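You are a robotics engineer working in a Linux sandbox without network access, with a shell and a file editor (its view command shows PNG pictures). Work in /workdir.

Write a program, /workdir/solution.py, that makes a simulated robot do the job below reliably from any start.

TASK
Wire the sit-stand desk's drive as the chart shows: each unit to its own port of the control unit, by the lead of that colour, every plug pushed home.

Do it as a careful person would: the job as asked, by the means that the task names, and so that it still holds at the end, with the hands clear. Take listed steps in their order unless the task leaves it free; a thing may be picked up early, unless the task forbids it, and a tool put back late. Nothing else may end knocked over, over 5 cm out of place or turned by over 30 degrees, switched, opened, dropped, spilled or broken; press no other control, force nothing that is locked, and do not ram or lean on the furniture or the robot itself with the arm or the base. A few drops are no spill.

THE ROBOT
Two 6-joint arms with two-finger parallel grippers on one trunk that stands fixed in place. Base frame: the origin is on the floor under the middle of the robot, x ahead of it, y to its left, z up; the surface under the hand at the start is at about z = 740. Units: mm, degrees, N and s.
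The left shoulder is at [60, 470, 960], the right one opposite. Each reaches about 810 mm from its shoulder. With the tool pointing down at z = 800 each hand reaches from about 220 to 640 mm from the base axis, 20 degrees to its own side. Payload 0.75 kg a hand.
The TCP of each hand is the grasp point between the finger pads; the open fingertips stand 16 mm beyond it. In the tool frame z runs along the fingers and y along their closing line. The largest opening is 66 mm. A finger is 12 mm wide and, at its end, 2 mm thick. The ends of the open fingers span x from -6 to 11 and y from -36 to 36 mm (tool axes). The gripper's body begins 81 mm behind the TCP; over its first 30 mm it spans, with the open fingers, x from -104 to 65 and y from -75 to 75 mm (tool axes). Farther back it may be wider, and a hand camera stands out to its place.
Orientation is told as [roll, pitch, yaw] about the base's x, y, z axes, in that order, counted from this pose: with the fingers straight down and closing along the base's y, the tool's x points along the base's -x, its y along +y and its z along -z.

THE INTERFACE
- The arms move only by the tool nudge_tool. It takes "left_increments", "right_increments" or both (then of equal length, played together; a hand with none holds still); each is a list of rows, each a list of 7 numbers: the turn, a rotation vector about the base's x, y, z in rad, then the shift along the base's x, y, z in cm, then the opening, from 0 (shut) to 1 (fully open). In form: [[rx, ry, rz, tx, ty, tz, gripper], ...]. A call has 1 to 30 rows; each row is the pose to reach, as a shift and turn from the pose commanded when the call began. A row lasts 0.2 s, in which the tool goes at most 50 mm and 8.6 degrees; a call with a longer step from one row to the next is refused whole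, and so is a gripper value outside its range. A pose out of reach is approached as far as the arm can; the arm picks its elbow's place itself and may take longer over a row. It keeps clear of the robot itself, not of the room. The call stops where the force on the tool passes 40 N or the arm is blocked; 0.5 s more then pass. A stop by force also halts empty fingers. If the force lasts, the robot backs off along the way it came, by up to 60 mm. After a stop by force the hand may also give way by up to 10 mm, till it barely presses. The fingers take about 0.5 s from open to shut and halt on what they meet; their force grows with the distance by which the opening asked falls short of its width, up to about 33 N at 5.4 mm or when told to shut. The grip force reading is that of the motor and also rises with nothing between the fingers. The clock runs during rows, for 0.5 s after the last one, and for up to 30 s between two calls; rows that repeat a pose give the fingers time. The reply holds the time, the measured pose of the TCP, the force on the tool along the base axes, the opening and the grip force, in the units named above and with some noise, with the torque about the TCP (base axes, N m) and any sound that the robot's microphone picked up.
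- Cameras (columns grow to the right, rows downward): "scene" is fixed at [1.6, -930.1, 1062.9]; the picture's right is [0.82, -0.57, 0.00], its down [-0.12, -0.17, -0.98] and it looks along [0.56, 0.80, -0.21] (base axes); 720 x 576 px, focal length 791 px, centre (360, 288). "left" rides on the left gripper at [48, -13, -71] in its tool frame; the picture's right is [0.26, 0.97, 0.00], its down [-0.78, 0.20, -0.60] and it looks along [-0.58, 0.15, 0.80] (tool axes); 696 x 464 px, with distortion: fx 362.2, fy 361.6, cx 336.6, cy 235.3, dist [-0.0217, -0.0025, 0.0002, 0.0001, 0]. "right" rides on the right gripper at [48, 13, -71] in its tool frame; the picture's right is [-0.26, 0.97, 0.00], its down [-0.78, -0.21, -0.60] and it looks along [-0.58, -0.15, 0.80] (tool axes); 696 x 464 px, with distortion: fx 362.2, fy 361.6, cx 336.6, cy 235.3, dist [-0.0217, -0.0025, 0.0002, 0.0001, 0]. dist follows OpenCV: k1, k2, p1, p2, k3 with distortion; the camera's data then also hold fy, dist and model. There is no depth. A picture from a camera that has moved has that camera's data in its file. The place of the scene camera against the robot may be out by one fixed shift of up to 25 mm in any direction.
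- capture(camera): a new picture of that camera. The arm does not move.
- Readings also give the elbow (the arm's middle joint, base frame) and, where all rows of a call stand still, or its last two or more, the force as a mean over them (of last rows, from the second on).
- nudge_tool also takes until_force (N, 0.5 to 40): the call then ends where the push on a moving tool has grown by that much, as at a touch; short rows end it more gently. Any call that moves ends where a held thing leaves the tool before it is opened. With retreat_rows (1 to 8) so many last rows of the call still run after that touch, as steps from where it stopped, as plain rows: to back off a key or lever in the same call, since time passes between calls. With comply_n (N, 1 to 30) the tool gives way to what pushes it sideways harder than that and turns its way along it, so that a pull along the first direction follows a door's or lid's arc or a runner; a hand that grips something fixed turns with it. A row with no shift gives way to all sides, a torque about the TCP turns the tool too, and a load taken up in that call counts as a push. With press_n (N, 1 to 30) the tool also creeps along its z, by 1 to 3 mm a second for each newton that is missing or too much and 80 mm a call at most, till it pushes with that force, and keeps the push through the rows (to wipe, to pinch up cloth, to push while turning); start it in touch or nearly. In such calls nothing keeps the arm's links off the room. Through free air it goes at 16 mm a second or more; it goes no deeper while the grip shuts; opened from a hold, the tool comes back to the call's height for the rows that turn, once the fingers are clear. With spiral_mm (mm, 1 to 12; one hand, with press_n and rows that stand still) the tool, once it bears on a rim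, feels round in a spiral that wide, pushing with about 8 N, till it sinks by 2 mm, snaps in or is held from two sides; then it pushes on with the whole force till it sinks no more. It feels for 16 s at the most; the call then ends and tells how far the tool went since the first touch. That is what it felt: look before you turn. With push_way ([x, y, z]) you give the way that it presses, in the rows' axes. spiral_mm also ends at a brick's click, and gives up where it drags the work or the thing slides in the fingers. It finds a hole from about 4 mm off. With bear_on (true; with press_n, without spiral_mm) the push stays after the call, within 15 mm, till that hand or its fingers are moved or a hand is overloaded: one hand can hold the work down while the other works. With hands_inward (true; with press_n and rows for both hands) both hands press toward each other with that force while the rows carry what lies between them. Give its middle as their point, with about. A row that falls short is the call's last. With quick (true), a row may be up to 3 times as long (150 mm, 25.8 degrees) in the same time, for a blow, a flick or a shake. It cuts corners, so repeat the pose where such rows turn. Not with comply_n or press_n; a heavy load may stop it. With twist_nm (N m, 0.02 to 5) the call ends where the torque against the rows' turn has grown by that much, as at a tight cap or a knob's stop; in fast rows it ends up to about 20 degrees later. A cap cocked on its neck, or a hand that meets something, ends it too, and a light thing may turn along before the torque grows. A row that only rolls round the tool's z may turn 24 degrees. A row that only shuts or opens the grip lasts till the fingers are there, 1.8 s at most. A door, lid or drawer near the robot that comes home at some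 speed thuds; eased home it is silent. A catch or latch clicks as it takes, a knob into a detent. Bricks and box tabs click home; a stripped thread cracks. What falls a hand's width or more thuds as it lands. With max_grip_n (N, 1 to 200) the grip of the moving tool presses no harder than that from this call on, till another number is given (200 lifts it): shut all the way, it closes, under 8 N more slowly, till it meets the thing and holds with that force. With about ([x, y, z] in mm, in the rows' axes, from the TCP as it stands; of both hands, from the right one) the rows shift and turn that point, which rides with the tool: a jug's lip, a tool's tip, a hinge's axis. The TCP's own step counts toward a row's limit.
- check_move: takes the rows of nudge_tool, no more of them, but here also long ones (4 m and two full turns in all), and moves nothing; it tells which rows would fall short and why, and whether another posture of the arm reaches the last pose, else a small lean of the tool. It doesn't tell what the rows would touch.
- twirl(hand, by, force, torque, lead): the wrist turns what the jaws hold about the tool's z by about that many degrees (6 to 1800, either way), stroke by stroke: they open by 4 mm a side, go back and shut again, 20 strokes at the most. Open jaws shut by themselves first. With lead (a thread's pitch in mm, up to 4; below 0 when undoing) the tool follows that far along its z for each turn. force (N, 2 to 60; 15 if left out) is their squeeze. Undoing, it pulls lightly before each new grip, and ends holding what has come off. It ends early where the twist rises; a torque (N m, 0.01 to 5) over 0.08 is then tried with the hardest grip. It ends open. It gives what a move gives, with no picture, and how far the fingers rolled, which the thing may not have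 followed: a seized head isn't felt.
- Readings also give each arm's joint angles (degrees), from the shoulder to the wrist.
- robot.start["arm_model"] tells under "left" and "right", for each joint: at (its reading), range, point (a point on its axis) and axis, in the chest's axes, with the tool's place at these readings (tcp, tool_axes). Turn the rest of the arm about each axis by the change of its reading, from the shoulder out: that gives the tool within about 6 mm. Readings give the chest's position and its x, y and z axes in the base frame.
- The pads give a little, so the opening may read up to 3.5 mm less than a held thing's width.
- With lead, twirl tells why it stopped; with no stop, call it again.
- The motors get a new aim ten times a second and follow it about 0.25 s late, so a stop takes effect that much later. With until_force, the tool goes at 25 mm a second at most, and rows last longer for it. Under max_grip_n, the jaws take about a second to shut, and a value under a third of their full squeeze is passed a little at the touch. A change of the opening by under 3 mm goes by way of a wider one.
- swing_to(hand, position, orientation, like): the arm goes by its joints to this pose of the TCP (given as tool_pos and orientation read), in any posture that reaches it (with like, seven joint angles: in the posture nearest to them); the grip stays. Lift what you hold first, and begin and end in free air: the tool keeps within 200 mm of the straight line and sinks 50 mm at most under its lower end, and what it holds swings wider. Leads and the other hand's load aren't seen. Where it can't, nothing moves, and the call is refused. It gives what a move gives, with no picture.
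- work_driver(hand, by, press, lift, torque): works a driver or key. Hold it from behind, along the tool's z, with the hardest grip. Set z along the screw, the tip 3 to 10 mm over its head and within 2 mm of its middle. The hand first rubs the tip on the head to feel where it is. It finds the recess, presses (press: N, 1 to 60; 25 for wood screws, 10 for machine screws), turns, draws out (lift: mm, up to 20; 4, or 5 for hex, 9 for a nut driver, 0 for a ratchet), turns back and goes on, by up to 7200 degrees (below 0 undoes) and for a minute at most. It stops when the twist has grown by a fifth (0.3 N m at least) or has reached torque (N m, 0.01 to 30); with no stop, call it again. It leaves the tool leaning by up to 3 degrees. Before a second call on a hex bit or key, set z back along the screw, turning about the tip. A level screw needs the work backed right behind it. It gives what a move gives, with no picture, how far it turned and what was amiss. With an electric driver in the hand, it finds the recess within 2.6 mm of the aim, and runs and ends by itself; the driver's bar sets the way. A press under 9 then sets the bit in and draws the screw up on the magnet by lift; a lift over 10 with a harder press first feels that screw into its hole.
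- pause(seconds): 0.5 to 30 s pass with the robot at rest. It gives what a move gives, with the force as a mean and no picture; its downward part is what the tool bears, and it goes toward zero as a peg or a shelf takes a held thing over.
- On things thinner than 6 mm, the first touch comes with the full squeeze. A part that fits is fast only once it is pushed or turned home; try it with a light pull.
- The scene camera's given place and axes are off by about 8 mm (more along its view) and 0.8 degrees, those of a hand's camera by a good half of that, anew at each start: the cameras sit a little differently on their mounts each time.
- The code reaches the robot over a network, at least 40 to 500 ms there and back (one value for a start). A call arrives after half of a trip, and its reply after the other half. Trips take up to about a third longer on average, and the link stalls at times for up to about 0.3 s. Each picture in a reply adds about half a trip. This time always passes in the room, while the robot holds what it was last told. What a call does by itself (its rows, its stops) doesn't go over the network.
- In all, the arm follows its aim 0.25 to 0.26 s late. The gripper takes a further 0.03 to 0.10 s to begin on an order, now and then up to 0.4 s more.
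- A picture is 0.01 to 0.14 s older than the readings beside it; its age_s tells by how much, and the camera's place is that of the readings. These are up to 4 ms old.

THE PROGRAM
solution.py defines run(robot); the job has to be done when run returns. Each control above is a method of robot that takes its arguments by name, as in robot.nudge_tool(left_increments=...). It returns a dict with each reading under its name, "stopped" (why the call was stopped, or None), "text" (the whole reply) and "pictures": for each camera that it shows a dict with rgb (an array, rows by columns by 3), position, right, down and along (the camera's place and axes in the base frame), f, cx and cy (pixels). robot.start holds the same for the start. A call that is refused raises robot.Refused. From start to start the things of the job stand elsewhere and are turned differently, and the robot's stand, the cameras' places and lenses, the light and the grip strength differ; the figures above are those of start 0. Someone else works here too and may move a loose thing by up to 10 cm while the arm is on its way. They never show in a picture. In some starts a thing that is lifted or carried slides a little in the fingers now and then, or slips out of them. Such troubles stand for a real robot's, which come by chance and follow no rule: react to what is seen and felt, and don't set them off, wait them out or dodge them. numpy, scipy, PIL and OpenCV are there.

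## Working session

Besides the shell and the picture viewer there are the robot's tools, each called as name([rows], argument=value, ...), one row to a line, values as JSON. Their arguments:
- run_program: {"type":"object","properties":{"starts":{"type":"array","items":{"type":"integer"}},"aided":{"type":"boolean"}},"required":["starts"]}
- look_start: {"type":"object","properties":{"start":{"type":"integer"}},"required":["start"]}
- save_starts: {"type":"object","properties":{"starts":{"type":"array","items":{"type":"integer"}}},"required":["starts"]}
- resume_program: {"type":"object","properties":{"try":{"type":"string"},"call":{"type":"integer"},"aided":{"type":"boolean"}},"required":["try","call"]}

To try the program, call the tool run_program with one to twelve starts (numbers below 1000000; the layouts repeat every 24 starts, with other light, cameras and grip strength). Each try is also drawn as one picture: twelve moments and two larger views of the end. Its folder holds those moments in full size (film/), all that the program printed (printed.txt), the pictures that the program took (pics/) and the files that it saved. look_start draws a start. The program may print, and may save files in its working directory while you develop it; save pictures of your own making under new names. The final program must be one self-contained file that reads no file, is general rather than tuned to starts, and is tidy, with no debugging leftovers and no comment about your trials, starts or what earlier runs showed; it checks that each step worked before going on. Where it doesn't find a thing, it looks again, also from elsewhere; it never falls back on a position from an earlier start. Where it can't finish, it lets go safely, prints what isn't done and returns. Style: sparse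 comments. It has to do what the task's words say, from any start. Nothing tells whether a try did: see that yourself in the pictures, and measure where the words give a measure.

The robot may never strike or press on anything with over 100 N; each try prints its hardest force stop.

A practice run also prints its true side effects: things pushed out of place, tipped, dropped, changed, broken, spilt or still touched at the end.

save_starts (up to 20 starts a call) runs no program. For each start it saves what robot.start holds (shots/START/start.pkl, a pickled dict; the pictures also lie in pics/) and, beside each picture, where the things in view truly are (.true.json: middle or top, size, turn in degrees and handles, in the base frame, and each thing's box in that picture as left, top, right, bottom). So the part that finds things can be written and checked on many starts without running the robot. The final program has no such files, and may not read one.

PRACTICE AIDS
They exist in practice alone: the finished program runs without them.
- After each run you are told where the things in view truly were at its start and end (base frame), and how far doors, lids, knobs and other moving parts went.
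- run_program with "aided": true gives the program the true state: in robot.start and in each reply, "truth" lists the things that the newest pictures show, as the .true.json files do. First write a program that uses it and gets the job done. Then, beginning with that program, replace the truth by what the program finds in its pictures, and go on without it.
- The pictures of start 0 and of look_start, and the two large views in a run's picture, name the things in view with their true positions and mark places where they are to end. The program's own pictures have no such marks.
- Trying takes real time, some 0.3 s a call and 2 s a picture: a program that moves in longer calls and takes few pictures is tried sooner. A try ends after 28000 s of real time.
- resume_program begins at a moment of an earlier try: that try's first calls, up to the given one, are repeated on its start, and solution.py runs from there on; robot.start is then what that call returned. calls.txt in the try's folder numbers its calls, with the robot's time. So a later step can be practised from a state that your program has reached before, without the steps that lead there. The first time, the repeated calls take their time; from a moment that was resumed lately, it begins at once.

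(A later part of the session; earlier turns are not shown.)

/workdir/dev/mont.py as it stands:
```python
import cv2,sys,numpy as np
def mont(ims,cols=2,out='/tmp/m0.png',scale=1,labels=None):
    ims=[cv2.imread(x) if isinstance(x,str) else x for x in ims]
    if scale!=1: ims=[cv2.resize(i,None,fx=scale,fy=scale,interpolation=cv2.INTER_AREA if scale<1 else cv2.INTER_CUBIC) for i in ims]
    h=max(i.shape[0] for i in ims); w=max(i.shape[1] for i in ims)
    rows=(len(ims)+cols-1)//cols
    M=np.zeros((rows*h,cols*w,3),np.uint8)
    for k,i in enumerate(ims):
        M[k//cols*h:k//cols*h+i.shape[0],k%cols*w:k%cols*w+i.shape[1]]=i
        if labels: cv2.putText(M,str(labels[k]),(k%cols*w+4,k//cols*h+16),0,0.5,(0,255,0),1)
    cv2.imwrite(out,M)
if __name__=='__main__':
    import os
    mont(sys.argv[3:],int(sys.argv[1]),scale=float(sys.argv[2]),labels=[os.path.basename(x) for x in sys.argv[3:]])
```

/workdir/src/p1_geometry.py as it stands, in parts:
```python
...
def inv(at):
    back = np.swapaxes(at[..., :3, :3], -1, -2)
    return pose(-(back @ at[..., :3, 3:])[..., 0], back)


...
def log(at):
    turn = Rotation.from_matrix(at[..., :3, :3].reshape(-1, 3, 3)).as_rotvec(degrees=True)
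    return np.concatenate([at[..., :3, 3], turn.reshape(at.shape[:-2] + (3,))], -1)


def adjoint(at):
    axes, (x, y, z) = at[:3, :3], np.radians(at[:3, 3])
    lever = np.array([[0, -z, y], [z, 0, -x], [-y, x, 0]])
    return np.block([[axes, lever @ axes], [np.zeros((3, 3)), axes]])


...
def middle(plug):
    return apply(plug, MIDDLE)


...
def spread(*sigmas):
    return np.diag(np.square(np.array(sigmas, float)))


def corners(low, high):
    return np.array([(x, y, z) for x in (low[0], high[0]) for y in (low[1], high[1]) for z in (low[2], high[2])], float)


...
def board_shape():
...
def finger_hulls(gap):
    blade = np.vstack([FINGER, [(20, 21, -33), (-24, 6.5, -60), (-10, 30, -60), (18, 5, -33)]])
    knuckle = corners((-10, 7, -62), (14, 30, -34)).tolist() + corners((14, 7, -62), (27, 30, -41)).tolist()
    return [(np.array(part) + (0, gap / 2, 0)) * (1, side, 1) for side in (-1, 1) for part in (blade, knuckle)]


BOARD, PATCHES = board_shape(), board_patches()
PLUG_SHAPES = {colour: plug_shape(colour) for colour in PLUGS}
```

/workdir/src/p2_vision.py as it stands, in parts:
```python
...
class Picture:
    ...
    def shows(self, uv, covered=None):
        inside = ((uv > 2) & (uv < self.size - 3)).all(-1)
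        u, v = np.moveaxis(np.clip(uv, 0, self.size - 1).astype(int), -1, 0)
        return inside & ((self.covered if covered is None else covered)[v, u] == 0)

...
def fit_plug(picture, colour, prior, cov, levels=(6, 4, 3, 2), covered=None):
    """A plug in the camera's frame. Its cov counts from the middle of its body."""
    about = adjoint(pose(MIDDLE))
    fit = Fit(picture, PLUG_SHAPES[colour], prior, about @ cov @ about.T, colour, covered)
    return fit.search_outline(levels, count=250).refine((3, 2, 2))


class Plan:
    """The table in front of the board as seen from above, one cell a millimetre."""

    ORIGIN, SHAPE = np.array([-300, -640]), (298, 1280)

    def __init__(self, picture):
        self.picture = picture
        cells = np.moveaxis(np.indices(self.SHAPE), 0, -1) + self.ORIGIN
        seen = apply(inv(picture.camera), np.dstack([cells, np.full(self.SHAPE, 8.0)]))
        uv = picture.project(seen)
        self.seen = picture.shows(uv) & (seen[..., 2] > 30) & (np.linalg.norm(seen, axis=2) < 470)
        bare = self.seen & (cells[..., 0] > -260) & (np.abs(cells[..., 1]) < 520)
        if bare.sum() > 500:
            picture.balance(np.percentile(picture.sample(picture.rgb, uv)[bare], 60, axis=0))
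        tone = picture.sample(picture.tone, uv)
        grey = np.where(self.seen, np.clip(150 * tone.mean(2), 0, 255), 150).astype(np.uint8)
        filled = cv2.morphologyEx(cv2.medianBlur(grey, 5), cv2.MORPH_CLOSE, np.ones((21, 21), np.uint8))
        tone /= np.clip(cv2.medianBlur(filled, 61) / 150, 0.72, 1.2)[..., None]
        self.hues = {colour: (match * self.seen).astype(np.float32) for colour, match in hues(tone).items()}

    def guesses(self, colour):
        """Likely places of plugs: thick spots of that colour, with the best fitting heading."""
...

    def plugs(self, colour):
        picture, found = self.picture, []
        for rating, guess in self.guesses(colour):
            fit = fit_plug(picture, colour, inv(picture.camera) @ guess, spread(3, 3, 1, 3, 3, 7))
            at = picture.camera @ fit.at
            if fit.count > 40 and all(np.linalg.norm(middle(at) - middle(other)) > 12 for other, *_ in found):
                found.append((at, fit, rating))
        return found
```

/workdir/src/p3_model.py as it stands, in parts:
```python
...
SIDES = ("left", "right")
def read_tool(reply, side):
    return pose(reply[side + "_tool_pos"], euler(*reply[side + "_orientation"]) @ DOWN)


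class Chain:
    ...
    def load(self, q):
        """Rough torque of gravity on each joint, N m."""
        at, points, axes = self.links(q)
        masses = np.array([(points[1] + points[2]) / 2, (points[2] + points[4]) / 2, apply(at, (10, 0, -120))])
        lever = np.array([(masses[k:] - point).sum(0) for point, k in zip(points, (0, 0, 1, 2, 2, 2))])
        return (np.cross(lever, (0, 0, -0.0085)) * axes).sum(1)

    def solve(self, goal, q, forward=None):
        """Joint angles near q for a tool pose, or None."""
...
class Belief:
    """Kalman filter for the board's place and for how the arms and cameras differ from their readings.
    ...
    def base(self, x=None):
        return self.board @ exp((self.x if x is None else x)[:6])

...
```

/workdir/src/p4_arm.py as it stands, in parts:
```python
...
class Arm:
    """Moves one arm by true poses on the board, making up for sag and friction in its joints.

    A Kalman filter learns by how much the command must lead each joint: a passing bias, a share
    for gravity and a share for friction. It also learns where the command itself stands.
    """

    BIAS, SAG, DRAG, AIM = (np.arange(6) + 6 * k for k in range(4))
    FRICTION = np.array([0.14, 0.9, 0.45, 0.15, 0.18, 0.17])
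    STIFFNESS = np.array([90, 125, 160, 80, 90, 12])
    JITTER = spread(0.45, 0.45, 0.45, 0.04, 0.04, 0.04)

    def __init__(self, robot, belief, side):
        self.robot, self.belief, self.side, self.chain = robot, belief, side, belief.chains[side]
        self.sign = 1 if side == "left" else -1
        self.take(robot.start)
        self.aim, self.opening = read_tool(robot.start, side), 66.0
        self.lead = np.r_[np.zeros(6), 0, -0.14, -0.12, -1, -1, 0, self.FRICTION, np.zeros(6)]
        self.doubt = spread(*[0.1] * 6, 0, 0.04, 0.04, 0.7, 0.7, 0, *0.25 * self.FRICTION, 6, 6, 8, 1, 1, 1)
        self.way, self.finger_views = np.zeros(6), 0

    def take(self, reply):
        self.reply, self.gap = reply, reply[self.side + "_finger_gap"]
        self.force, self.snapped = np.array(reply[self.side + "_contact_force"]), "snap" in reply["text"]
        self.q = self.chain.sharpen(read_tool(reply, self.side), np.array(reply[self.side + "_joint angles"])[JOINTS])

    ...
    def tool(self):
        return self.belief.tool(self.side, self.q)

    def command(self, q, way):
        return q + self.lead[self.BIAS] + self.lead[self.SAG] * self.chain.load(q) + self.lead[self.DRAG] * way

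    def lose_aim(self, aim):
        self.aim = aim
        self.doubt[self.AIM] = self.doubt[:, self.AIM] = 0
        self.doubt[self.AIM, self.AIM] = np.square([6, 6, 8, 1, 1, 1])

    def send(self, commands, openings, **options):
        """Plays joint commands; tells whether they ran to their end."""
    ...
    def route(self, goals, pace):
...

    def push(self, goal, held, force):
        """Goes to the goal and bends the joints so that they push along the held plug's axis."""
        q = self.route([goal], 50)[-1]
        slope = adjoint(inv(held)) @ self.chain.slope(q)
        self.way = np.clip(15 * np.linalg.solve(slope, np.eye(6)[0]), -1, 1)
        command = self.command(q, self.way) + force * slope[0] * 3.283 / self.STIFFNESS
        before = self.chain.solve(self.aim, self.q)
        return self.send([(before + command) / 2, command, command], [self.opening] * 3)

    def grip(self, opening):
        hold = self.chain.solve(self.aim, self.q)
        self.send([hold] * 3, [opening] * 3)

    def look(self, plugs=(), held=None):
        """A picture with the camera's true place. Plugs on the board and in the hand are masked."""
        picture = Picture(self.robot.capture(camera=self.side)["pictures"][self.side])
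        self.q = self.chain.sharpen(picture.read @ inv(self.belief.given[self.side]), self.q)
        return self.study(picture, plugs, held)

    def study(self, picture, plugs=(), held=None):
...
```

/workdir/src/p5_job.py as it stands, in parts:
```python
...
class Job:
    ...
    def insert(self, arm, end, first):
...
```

View /tmp/m0.png

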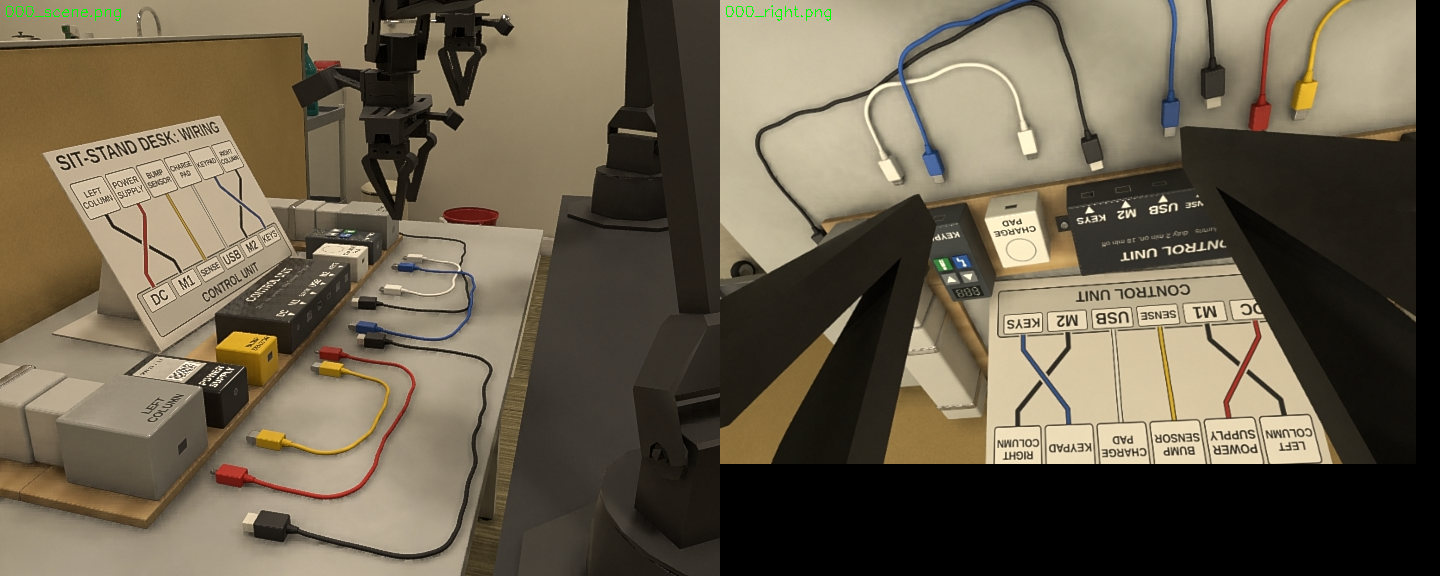

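```bash
cd /workdir; cat > dev/reach.py <<'EOF'
exec(open('/workdir/dev/lib.py').read())
names=set()
for i in range(24):
    things={}
    for f in glob.glob(f'shots/{i}/pics/*.true.json'):
        d=json.load(open(f)); d=d if isinstance(d,list) else d['things']
        for t in d: things[(t['name'],tuple(t.get('centre',())))]=t
    names|={k[0] for k in things}
    for t in things.values():
        if t['name'].endswith('lead plug'):
            if t['centre'][2]>749 or t['tilt']!=90 or (i==9 and t['centre'][1]<-400): print(i,t)
print(names)
st=pickle.load(open('shots/9/start.pkl','rb')); b=Belief(st)
class R: start=st
arms={s:Arm(R,b,s) for s in SIDES}
for s in SIDES: arms[s].study(Picture(st['pictures'][s]))
print(b.base()[:3,3])
ch=b.chains['left']; print(ch.points,ch.tool[:3,3],ch.limits)
EOF
python3 dev/reach.py; python3 -c "
import cv2;im=cv2.imread('/workdir/shots/9/pics/000_right.png')[150:300,20:220];im2=cv2.imread('/workdir/shots/9/pics/000_scene.png')[190:290,340:470]
import numpy as np;cv2.imwrite('/tmp/m0.png',np.hstack([cv2.resize(im,(800,600),interpolation=cv2.INTER_CUBIC),cv2.resize(im2,(780,600),interpolation=cv2.INTER_CUBIC)]))"
```

```text
0 {'name': 'red lead plug', 'centre': [407.0, 226.0, 747.0], 'size': [17.0, 13.0, 48.0], 'yaw': -88.0, 'tilt': 89, 'foot_top_z': [740.0, 753.0], 'box': [492, 140, 526, 188]}
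0 {'name': 'red lead plug', 'centre': [400.0, -41.0, 747.0], 'size': [17.0, 13.0, 48.0], 'yaw': -80.0, 'tilt': 87, 'foot_top_z': [740.0, 755.0], 'box': [196, 48, 225, 112]}
1 {'name': 'red lead plug', 'centre': [339.0, 209.0, 747.0], 'size': [17.0, 13.0, 48.0], 'yaw': -91.0, 'tilt': 88, 'foot_top_z': [740.0, 754.0], 'box': [424, 48, 461, 109]}
3 {'name': 'red lead plug', 'centre': [405.0, 197.0, 747.0], 'size': [17.0, 13.0, 48.0], 'yaw': -93.0, 'tilt': 89, 'foot_top_z': [740.0, 754.0], 'box': [437, 158, 467, 199]}
5 {'name': 'red lead plug', 'centre': [329.0, 309.0, 747.0], 'size': [17.0, 13.0, 48.0], 'yaw': -90.0, 'tilt': 87, 'foot_top_z': [739.0, 755.0], 'box': [471, 60, 502, 108]}
8 {'name': 'motor lead plug', 'centre': [382.0, -562.0, 750.0], 'size': [20.0, 16.0, 49.0], 'yaw': -87.0, 'tilt': 90, 'foot_top_z': [740.0, 761.0]}
8 {'name': 'motor lead plug', 'centre': [334.0, -179.0, 750.0], 'size': [20.0, 16.0, 49.0], 'yaw': -82.0, 'tilt': 90, 'foot_top_z': [740.0, 761.0]}
9 {'name': 'motor lead plug', 'centre': [512.0, -537.0, 748.0], 'size': [20.0, 16.0, 49.0], 'yaw': -81.0, 'tilt': 90, 'foot_top_z': [740.0, 756.0]}
9 {'name': 'blue lead plug', 'centre': [431.0, -339.0, 747.0], 'size': [17.0, 13.0, 51.0], 'yaw': -94.0, 'tilt': 88, 'foot_top_z': [740.0, 754.0]}
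10 {'name': 'red lead plug', 'centre': [376.0, 204.0, 747.0], 'size': [17.0, 13.0, 48.0], 'yaw': -99.0, 'tilt': 91, 'foot_top_z': [740.0, 754.0], 'box': [380, 113, 404, 151]}
11 {'name': 'yellow lead plug', 'centre': [340.0, 73.0, 748.0], 'size': [17.0, 13.0, 51.0], 'yaw': -126.0, 'tilt': 86, 'foot_top_z': [739.0, 758.0], 'box': [301, 78, 343, 118]}
11 {'name': 'blue lead plug', 'centre': [313.0, -157.0, 747.0], 'size': [17.0, 13.0, 51.0], 'yaw': -92.0, 'tilt': 86, 'foot_top_z': [739.0, 755.0], 'box': [63, -8, 96, 55]}
14 {'name': 'yellow lead plug', 'centre': [395.0, -16.0, 747.0], 'size': [17.0, 13.0, 51.0], 'yaw': -114.0, 'tilt': 87, 'foot_top_z': [739.0, 755.0], 'box': [211, 65, 250, 118]}
14 {'name': 'blue lead plug', 'centre': [388.0, -540.0, 747.0], 'size': [17.0, 13.0, 51.0], 'yaw': -94.0, 'tilt': 87, 'foot_top_z': [739.0, 755.0]}
14 {'name': 'blue lead plug', 'centre': [406.0, -268.0, 747.0], 'size': [17.0, 13.0, 51.0], 'yaw': -96.0, 'tilt': 87, 'foot_top_z': [739.0, 755.0]}
16 {'name': 'red lead plug', 'centre': [337.0, -96.0, 747.0], 'size': [17.0, 13.0, 48.0], 'yaw': -82.0, 'tilt': 91, 'foot_top_z': [740.0, 754.0], 'box': [157, 3, 186, 64]}
16 {'name': 'blue lead plug', 'centre': [391.0, -429.0, 747.0], 'size': [17.0, 13.0, 51.0], 'yaw': -73.0, 'tilt': 87, 'foot_top_z': [739.0, 755.0]}
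17 {'name': 'yellow lead plug', 'centre': [426.0, 116.0, 747.0], 'size': [17.0, 13.0, 51.0], 'yaw': -103.0, 'tilt': 87, 'foot_top_z': [739.0, 755.0], 'box': [341, 157, 368, 196]}
18 {'name': 'yellow lead plug', 'centre': [420.0, 165.0, 747.0], 'size': [17.0, 13.0, 51.0], 'yaw': -88.0, 'tilt': 88, 'foot_top_z': [740.0, 754.0], 'box': [405, 135, 436, 187]}
18 {'name': 'blue lead plug', 'centre': [391.0, -175.0, 747.0], 'size': [17.0, 13.0, 51.0], 'yaw': -85.0, 'tilt': 87, 'foot_top_z': [739.0, 755.0], 'box': [-21, -6, 30, 61]}
21 {'name': 'red lead plug', 'centre': [369.0, 325.0, 747.0], 'size': [17.0, 13.0, 48.0], 'yaw': -87.0, 'tilt': 89, 'foot_top_z': [740.0, 754.0], 'box': [484, 135, 516, 179]}
21 {'name': 'blue lead plug', 'centre': [389.0, -433.0, 747.0], 'size': [17.0, 13.0, 51.0], 'yaw': -100.0, 'tilt': 89, 'foot_top_z': [740.0, 754.0]}
22 {'name': 'motor lead plug', 'centre': [335.0, -7.0, 750.0], 'size': [20.0, 16.0, 49.0], 'yaw': -85.0, 'tilt': 90, 'foot_top_z': [740.0, 760.0], 'box': [114, -9, 148, 32]}
23 {'name': 'blue lead plug', 'centre': [398.0, -401.0, 747.0], 'size': [17.0, 13.0, 51.0], 'yaw': -96.0, 'tilt': 87, 'foot_top_z': [739.0, 755.0]}
{'motor lead plug', 'motor lead', 'yellow lead', 'white lead', 'blue lead', 'yellow lead plug', 'red lead', 'blue lead plug', 'red lead plug'}
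[483.83 -73.8  741.38]
[[  60.1  470.   911.8]
 [  60.1  470.   959.9]
 [ 161.9  333.9 1214.2]
 [ 280.8  174.9 1190.6]
 [ 340.3   95.4 1178.8]
 [ 339.5   96.8 1074.1]] [338.8  98.  979.1] [[-175.  175.]
 [-104.   70.]
 [   2.  178.]
 [-175.  175.]
 [-105.  126.]
 [-175.  175.]]
```

View /tmp/m0.png

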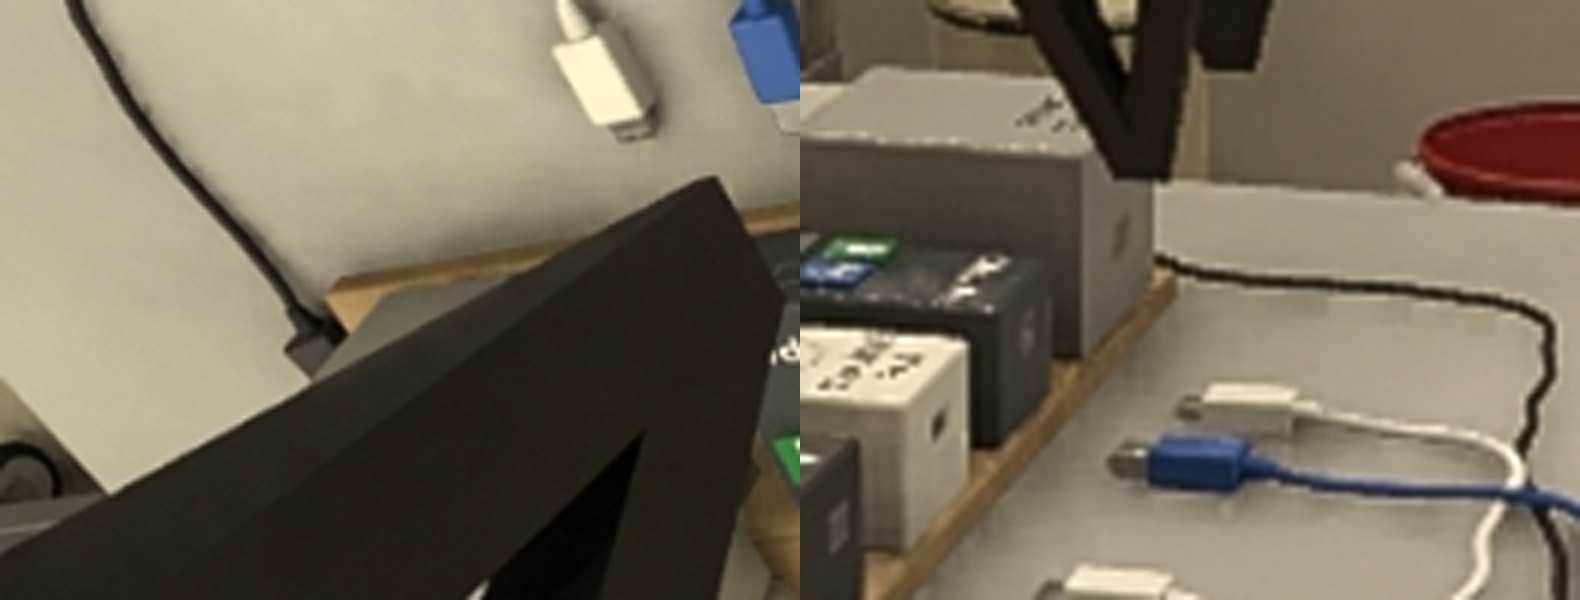

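```bash
cd /workdir; python3 - <<'EOF'
import cv2,json,glob,numpy as np
import sys; sys.path.insert(0,'dev')
from mont import mont
for i in (8,22):
    for f in glob.glob(f'shots/{i}/pics/*.true.json'):
        d=json.load(open(f)); d=d if isinstance(d,list) else d['things']
        for t in d:
            if t['name']=='motor lead plug': print(i,f[-18:-10],t['centre'],t.get('box'),t['foot_top_z'])
mont([f'shots/{i}/pics/000_{c}.png' for i in (8,22) for c in ('scene','left')],2)
EOF
```

```text
8 00_scene [415.0, 264.0, 748.0] [204, 276, 232, 288] [740.0, 756.0]
8 00_scene [373.0, -122.0, 749.0] [244, 344, 284, 361] [740.0, 758.0]
8 00_scene [382.0, -562.0, 750.0] [438, 518, 501, 555] [740.0, 761.0]
8 00_scene [334.0, -179.0, 750.0] [227, 359, 269, 382] [740.0, 761.0]
8 00_right [415.0, 264.0, 748.0] None [740.0, 756.0]
8 00_right [373.0, -122.0, 749.0] [474, 33, 503, 92] [740.0, 758.0]
8 00_right [382.0, -562.0, 750.0] [73, 169, 112, 211] [740.0, 761.0]
8 00_right [334.0, -179.0, 750.0] [406, 6, 437, 68] [740.0, 761.0]
8 000_left [415.0, 264.0, 748.0] [502, 146, 544, 196] [740.0, 756.0]
8 000_left [373.0, -122.0, 749.0] [44, -8, 87, 50] [740.0, 758.0]
8 000_left [382.0, -562.0, 750.0] None [740.0, 761.0]
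8 000_left [334.0, -179.0, 750.0] None [740.0, 761.0]
22 00_scene [426.0, 525.0, 748.0] [280, 231, 303, 242] [740.0, 756.0]
22 00_scene [440.0, 135.0, 748.0] [354, 292, 384, 307] [740.0, 756.0]
22 00_scene [352.0, -394.0, 749.0] [486, 503, 540, 537] [740.0, 758.0]
22 00_scene [335.0, -7.0, 750.0] [322, 335, 357, 354] [740.0, 760.0]
22 00_right [426.0, 525.0, 748.0] None [740.0, 756.0]
22 00_right [440.0, 135.0, 748.0] None [740.0, 756.0]
22 00_right [352.0, -394.0, 749.0] [70, 154, 105, 194] [740.0, 758.0]
22 00_right [335.0, -7.0, 750.0] [383, 45, 410, 98] [740.0, 760.0]
22 000_left [426.0, 525.0, 748.0] [569, 187, 602, 223] [740.0, 756.0]
22 000_left [440.0, 135.0, 748.0] [266, 122, 288, 167] [740.0, 756.0]
22 000_left [352.0, -394.0, 749.0] None [740.0, 758.0]
22 000_left [335.0, -7.0, 750.0] [114, -9, 148, 32] [740.0, 760.0]
```

View /tmp/m0.png

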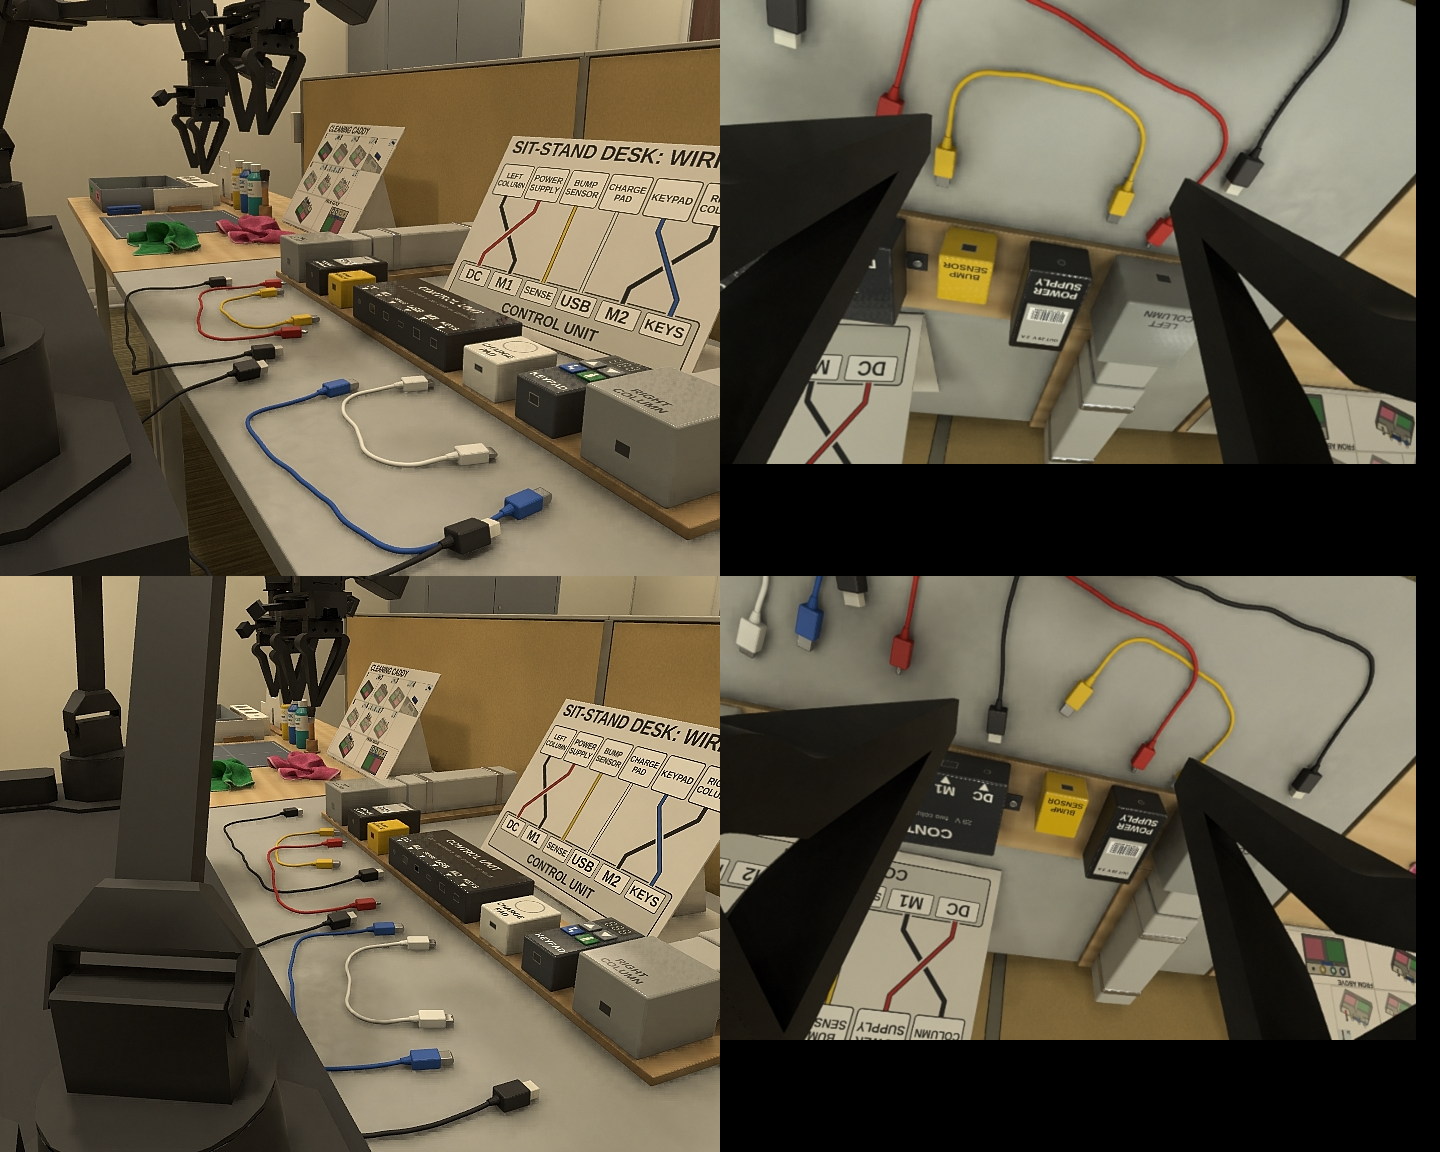

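```bash
cd /workdir; cp -r src /tmp/src_012; python3 - <<'EOF'
import re
def sub(f,a,b,n=1):
    s=open(f).read(); assert s.count(a)>=1,(f,a); open(f,'w').write(s.replace(a,b) if n==0 else s.replace(a,b,n))
f='src/p1_geometry.py'
sub(f,'''BOARD, PATCHES = board_shape()''','''def hand_points(gap):
    """Points all over the fingers and the face of the gripper's body."""
    shares = np.linspace(0, 1, 9)[:, None, None, None]
    hulls = finger_hulls(gap) + [corners((-104, -75, -81), (65, 75, -81))[::2]]
    return np.vstack([(hull + shares * (hull[:, None] - hull)).reshape(-1, 3) for hull in hulls])


BOARD, PATCHES = board_shape()''')
f='src/p2_vision.py'
sub(f,'np.array([-300, -640]), (298, 1280)','np.array([-300, -640]), (390, 1280)')
sub(f,'''        self.seen = picture.shows(uv) & (seen[..., 2] > 30) & (np.linalg.norm(seen, axis=2) < 470)
        bare = self.seen & (cells[..., 0] > -260) & (np.abs(cells[..., 1]) < 520)
''','''        x, y = cells[..., 0], np.abs(cells[..., 1])
        self.seen = picture.shows(uv) & (seen[..., 2] > 30) & (np.linalg.norm(seen, axis=2) < 470) & ((x < -2) | (y > 461))
        bare = self.seen & (x > -260) & (x < -2) & (y < 520)
''')
sub(f,'''    def plugs(self, colour):
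        picture, found = self.picture, []
        for rating, guess in self.guesses(colour):
            fit = fit_plug(picture, colour, inv(picture.camera) @ guess, spread(3, 3, 1, 3, 3, 7))
            at = picture.camera @ fit.at
            if fit.count > 40 and all(np.linalg.norm(middle(at) - middle(other)) > 12 for other, *_ in found):
                found.append((at, fit, rating))
        return found''','''    def plugs(self, colour):
        """Plugs of that colour, each with how sure it is."""
        picture, found = self.picture, []
        for rating, guess in self.guesses(colour):
            fit = fit_plug(picture, colour, inv(picture.camera) @ guess, spread(3, 3, 1.2, 5, 3, 7))
            if fit.count > 40 and fit.share > 0.45 and rating > 1.2:
                found.append((fit.share * rating, picture.camera @ fit.at))
        return distinct(found)''')
sub(f,'''class Plan:''','''def between(a, b):
    return np.linalg.norm(middle(a) - middle(b))


def distinct(sightings):
    kept = []
    for sure, at in sorted(sightings, key=lambda sighting: -sighting[0]):
        if all(between(at, other) > 15 for _, other in kept):
            kept.append((sure, at))
    return kept


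class Plan:''')
f='src/p4_arm.py'
sub(f,'''        self.take(robot.start)
''','''        self.snapped = False
        self.take(robot.start)
''')
sub(f,'''        self.force, self.snapped = np.array(reply[self.side + "_contact_force"]), "snap" in reply["text"]
''','''        self.snapped |= "snap" in str(reply.get("heard"))
''')
s=open(f).read()
a=s.index('    def push(self'); b=s.index('    def grip(self')
s=s[:a]+'''    def push(self, held, force, goal=None):
        """Bends the joints so that they push along the held plug's axis, on the way to a goal if there is one.

        The friction of a stretched arm counts toward the force stop, so its shoulder and elbow are
        left standing under a hard push and the other joints do the work.
        """
        slope = adjoint(inv(held)) @ self.chain.slope(self.q)
        way = np.clip(15 * np.linalg.solve(slope, np.eye(6)[0]), -1, 1) * (0 if goal is None else np.copysign(1, force))
        drag = np.linalg.norm(np.linalg.solve(slope.T, self.STIFFNESS * self.lead[self.DRAG] * way)[:3])
        if goal is None or abs(force) + drag > 28:
            q, way = self.q, way * np.clip((24 - abs(force)) / (drag + 1), 0, 1)
        else:
            q = self.route([goal], 50)[-1]
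        self.way, command = way, self.command(q, way) + force * slope[0] / self.STIFFNESS
        before = self.chain.solve(self.aim, self.q)
        return self.send([command if before is None else (before + command) / 2, command, command], [self.opening] * 3)

'''+s[b:]
s=s.replace("STIFFNESS = np.array([90, 125, 160, 80, 90, 12])","STIFFNESS = np.array([90, 125, 160, 80, 90, 12]) / 3.283")
s=s.replace('''        hold = self.chain.solve(self.aim, self.q)
        self.send([hold] * 3, [opening] * 3)
''','''        self.take(self.robot.nudge_tool(**{self.side + "_increments": [[0] * 6 + [opening / 66]] * 3}))
        self.opening = opening
        if self.reply["stopped"]:
            self.lose_aim(read_tool(self.reply, self.side))
''')
s=s.replace('''        picture = Picture(self.robot.capture(camera=self.side)["pictures"][self.side])
''','''        reply = self.robot.capture(camera=self.side)
        self.snapped |= "snap" in str(reply.get("heard"))
        picture = Picture(reply["pictures"][self.side])
''')
open(f,'w').write(s)
EOF
python3 - <<'EOF'
import pickle
L,M,P=pickle.load(open('/workdir/runs/012_start2/log.pkl','rb'))
print([ (i,r.get('heard')) for i,(n,k,r) in enumerate(L) if r.get('heard')])
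print([r for n,k,r in L if n=='capture'][0].keys()); print([r['text'] for n,k,r in L if n=='capture'][0][:400])
print(L[29][2].keys()); print(L[28][1]); print(L[28][2]['text'][-300:])
EOF
```

```text
[(51, 'snap'), (113, 'snap'), (158, 'snap'), (220, 'snap'), (318, 'snap'), (361, 'snap'), (402, 'snap'), (465, 'snap'), (546, 'snap')]
dict_keys(['stopped', 'text', 'taken', 'pictures'])
taken
dict_keys(['stopped', 'text', 'taken', 'pictures'])
{'left_increments': [[-3.321573238328062e-08, -8.229575915324054e-08, 3.913907349284389e-09, -6.481621880993771e-07, 6.780694576491442e-07, -4.0978645756695185e-07, 0.0], [-3.321573238289956e-08, -8.229575917549391e-08, 3.913907350725931e-09, -6.481621880993771e-07, 6.780694576491442e-07, -4.0978645756695185e-07, 0.0], [-3.321573238289956e-08, -8.229575917549391e-08, 3.913907350725931e-09, -6.481621880993771e-07, 6.780694576491442e-07, -4.0978645756695185e-07, 0.0]]}
nger_gap: 65.9
right_grip_force: 0.0
right_joint angles: [14.8, -12.2, 0.0, 114.9, -0.5, 76.0, 17.3]
right_elbow: [56.6, -472.6, 1264.9]
left joints allow a turn about the tool's z of: [230.0, -120.0]
chest position: [-0.2, -0.0, 960.0]
chest axes: [[1.0, 0.0, 0.0], [0.0, 1.0, 0.0], [0.0, 0.0, 1.0]]
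```

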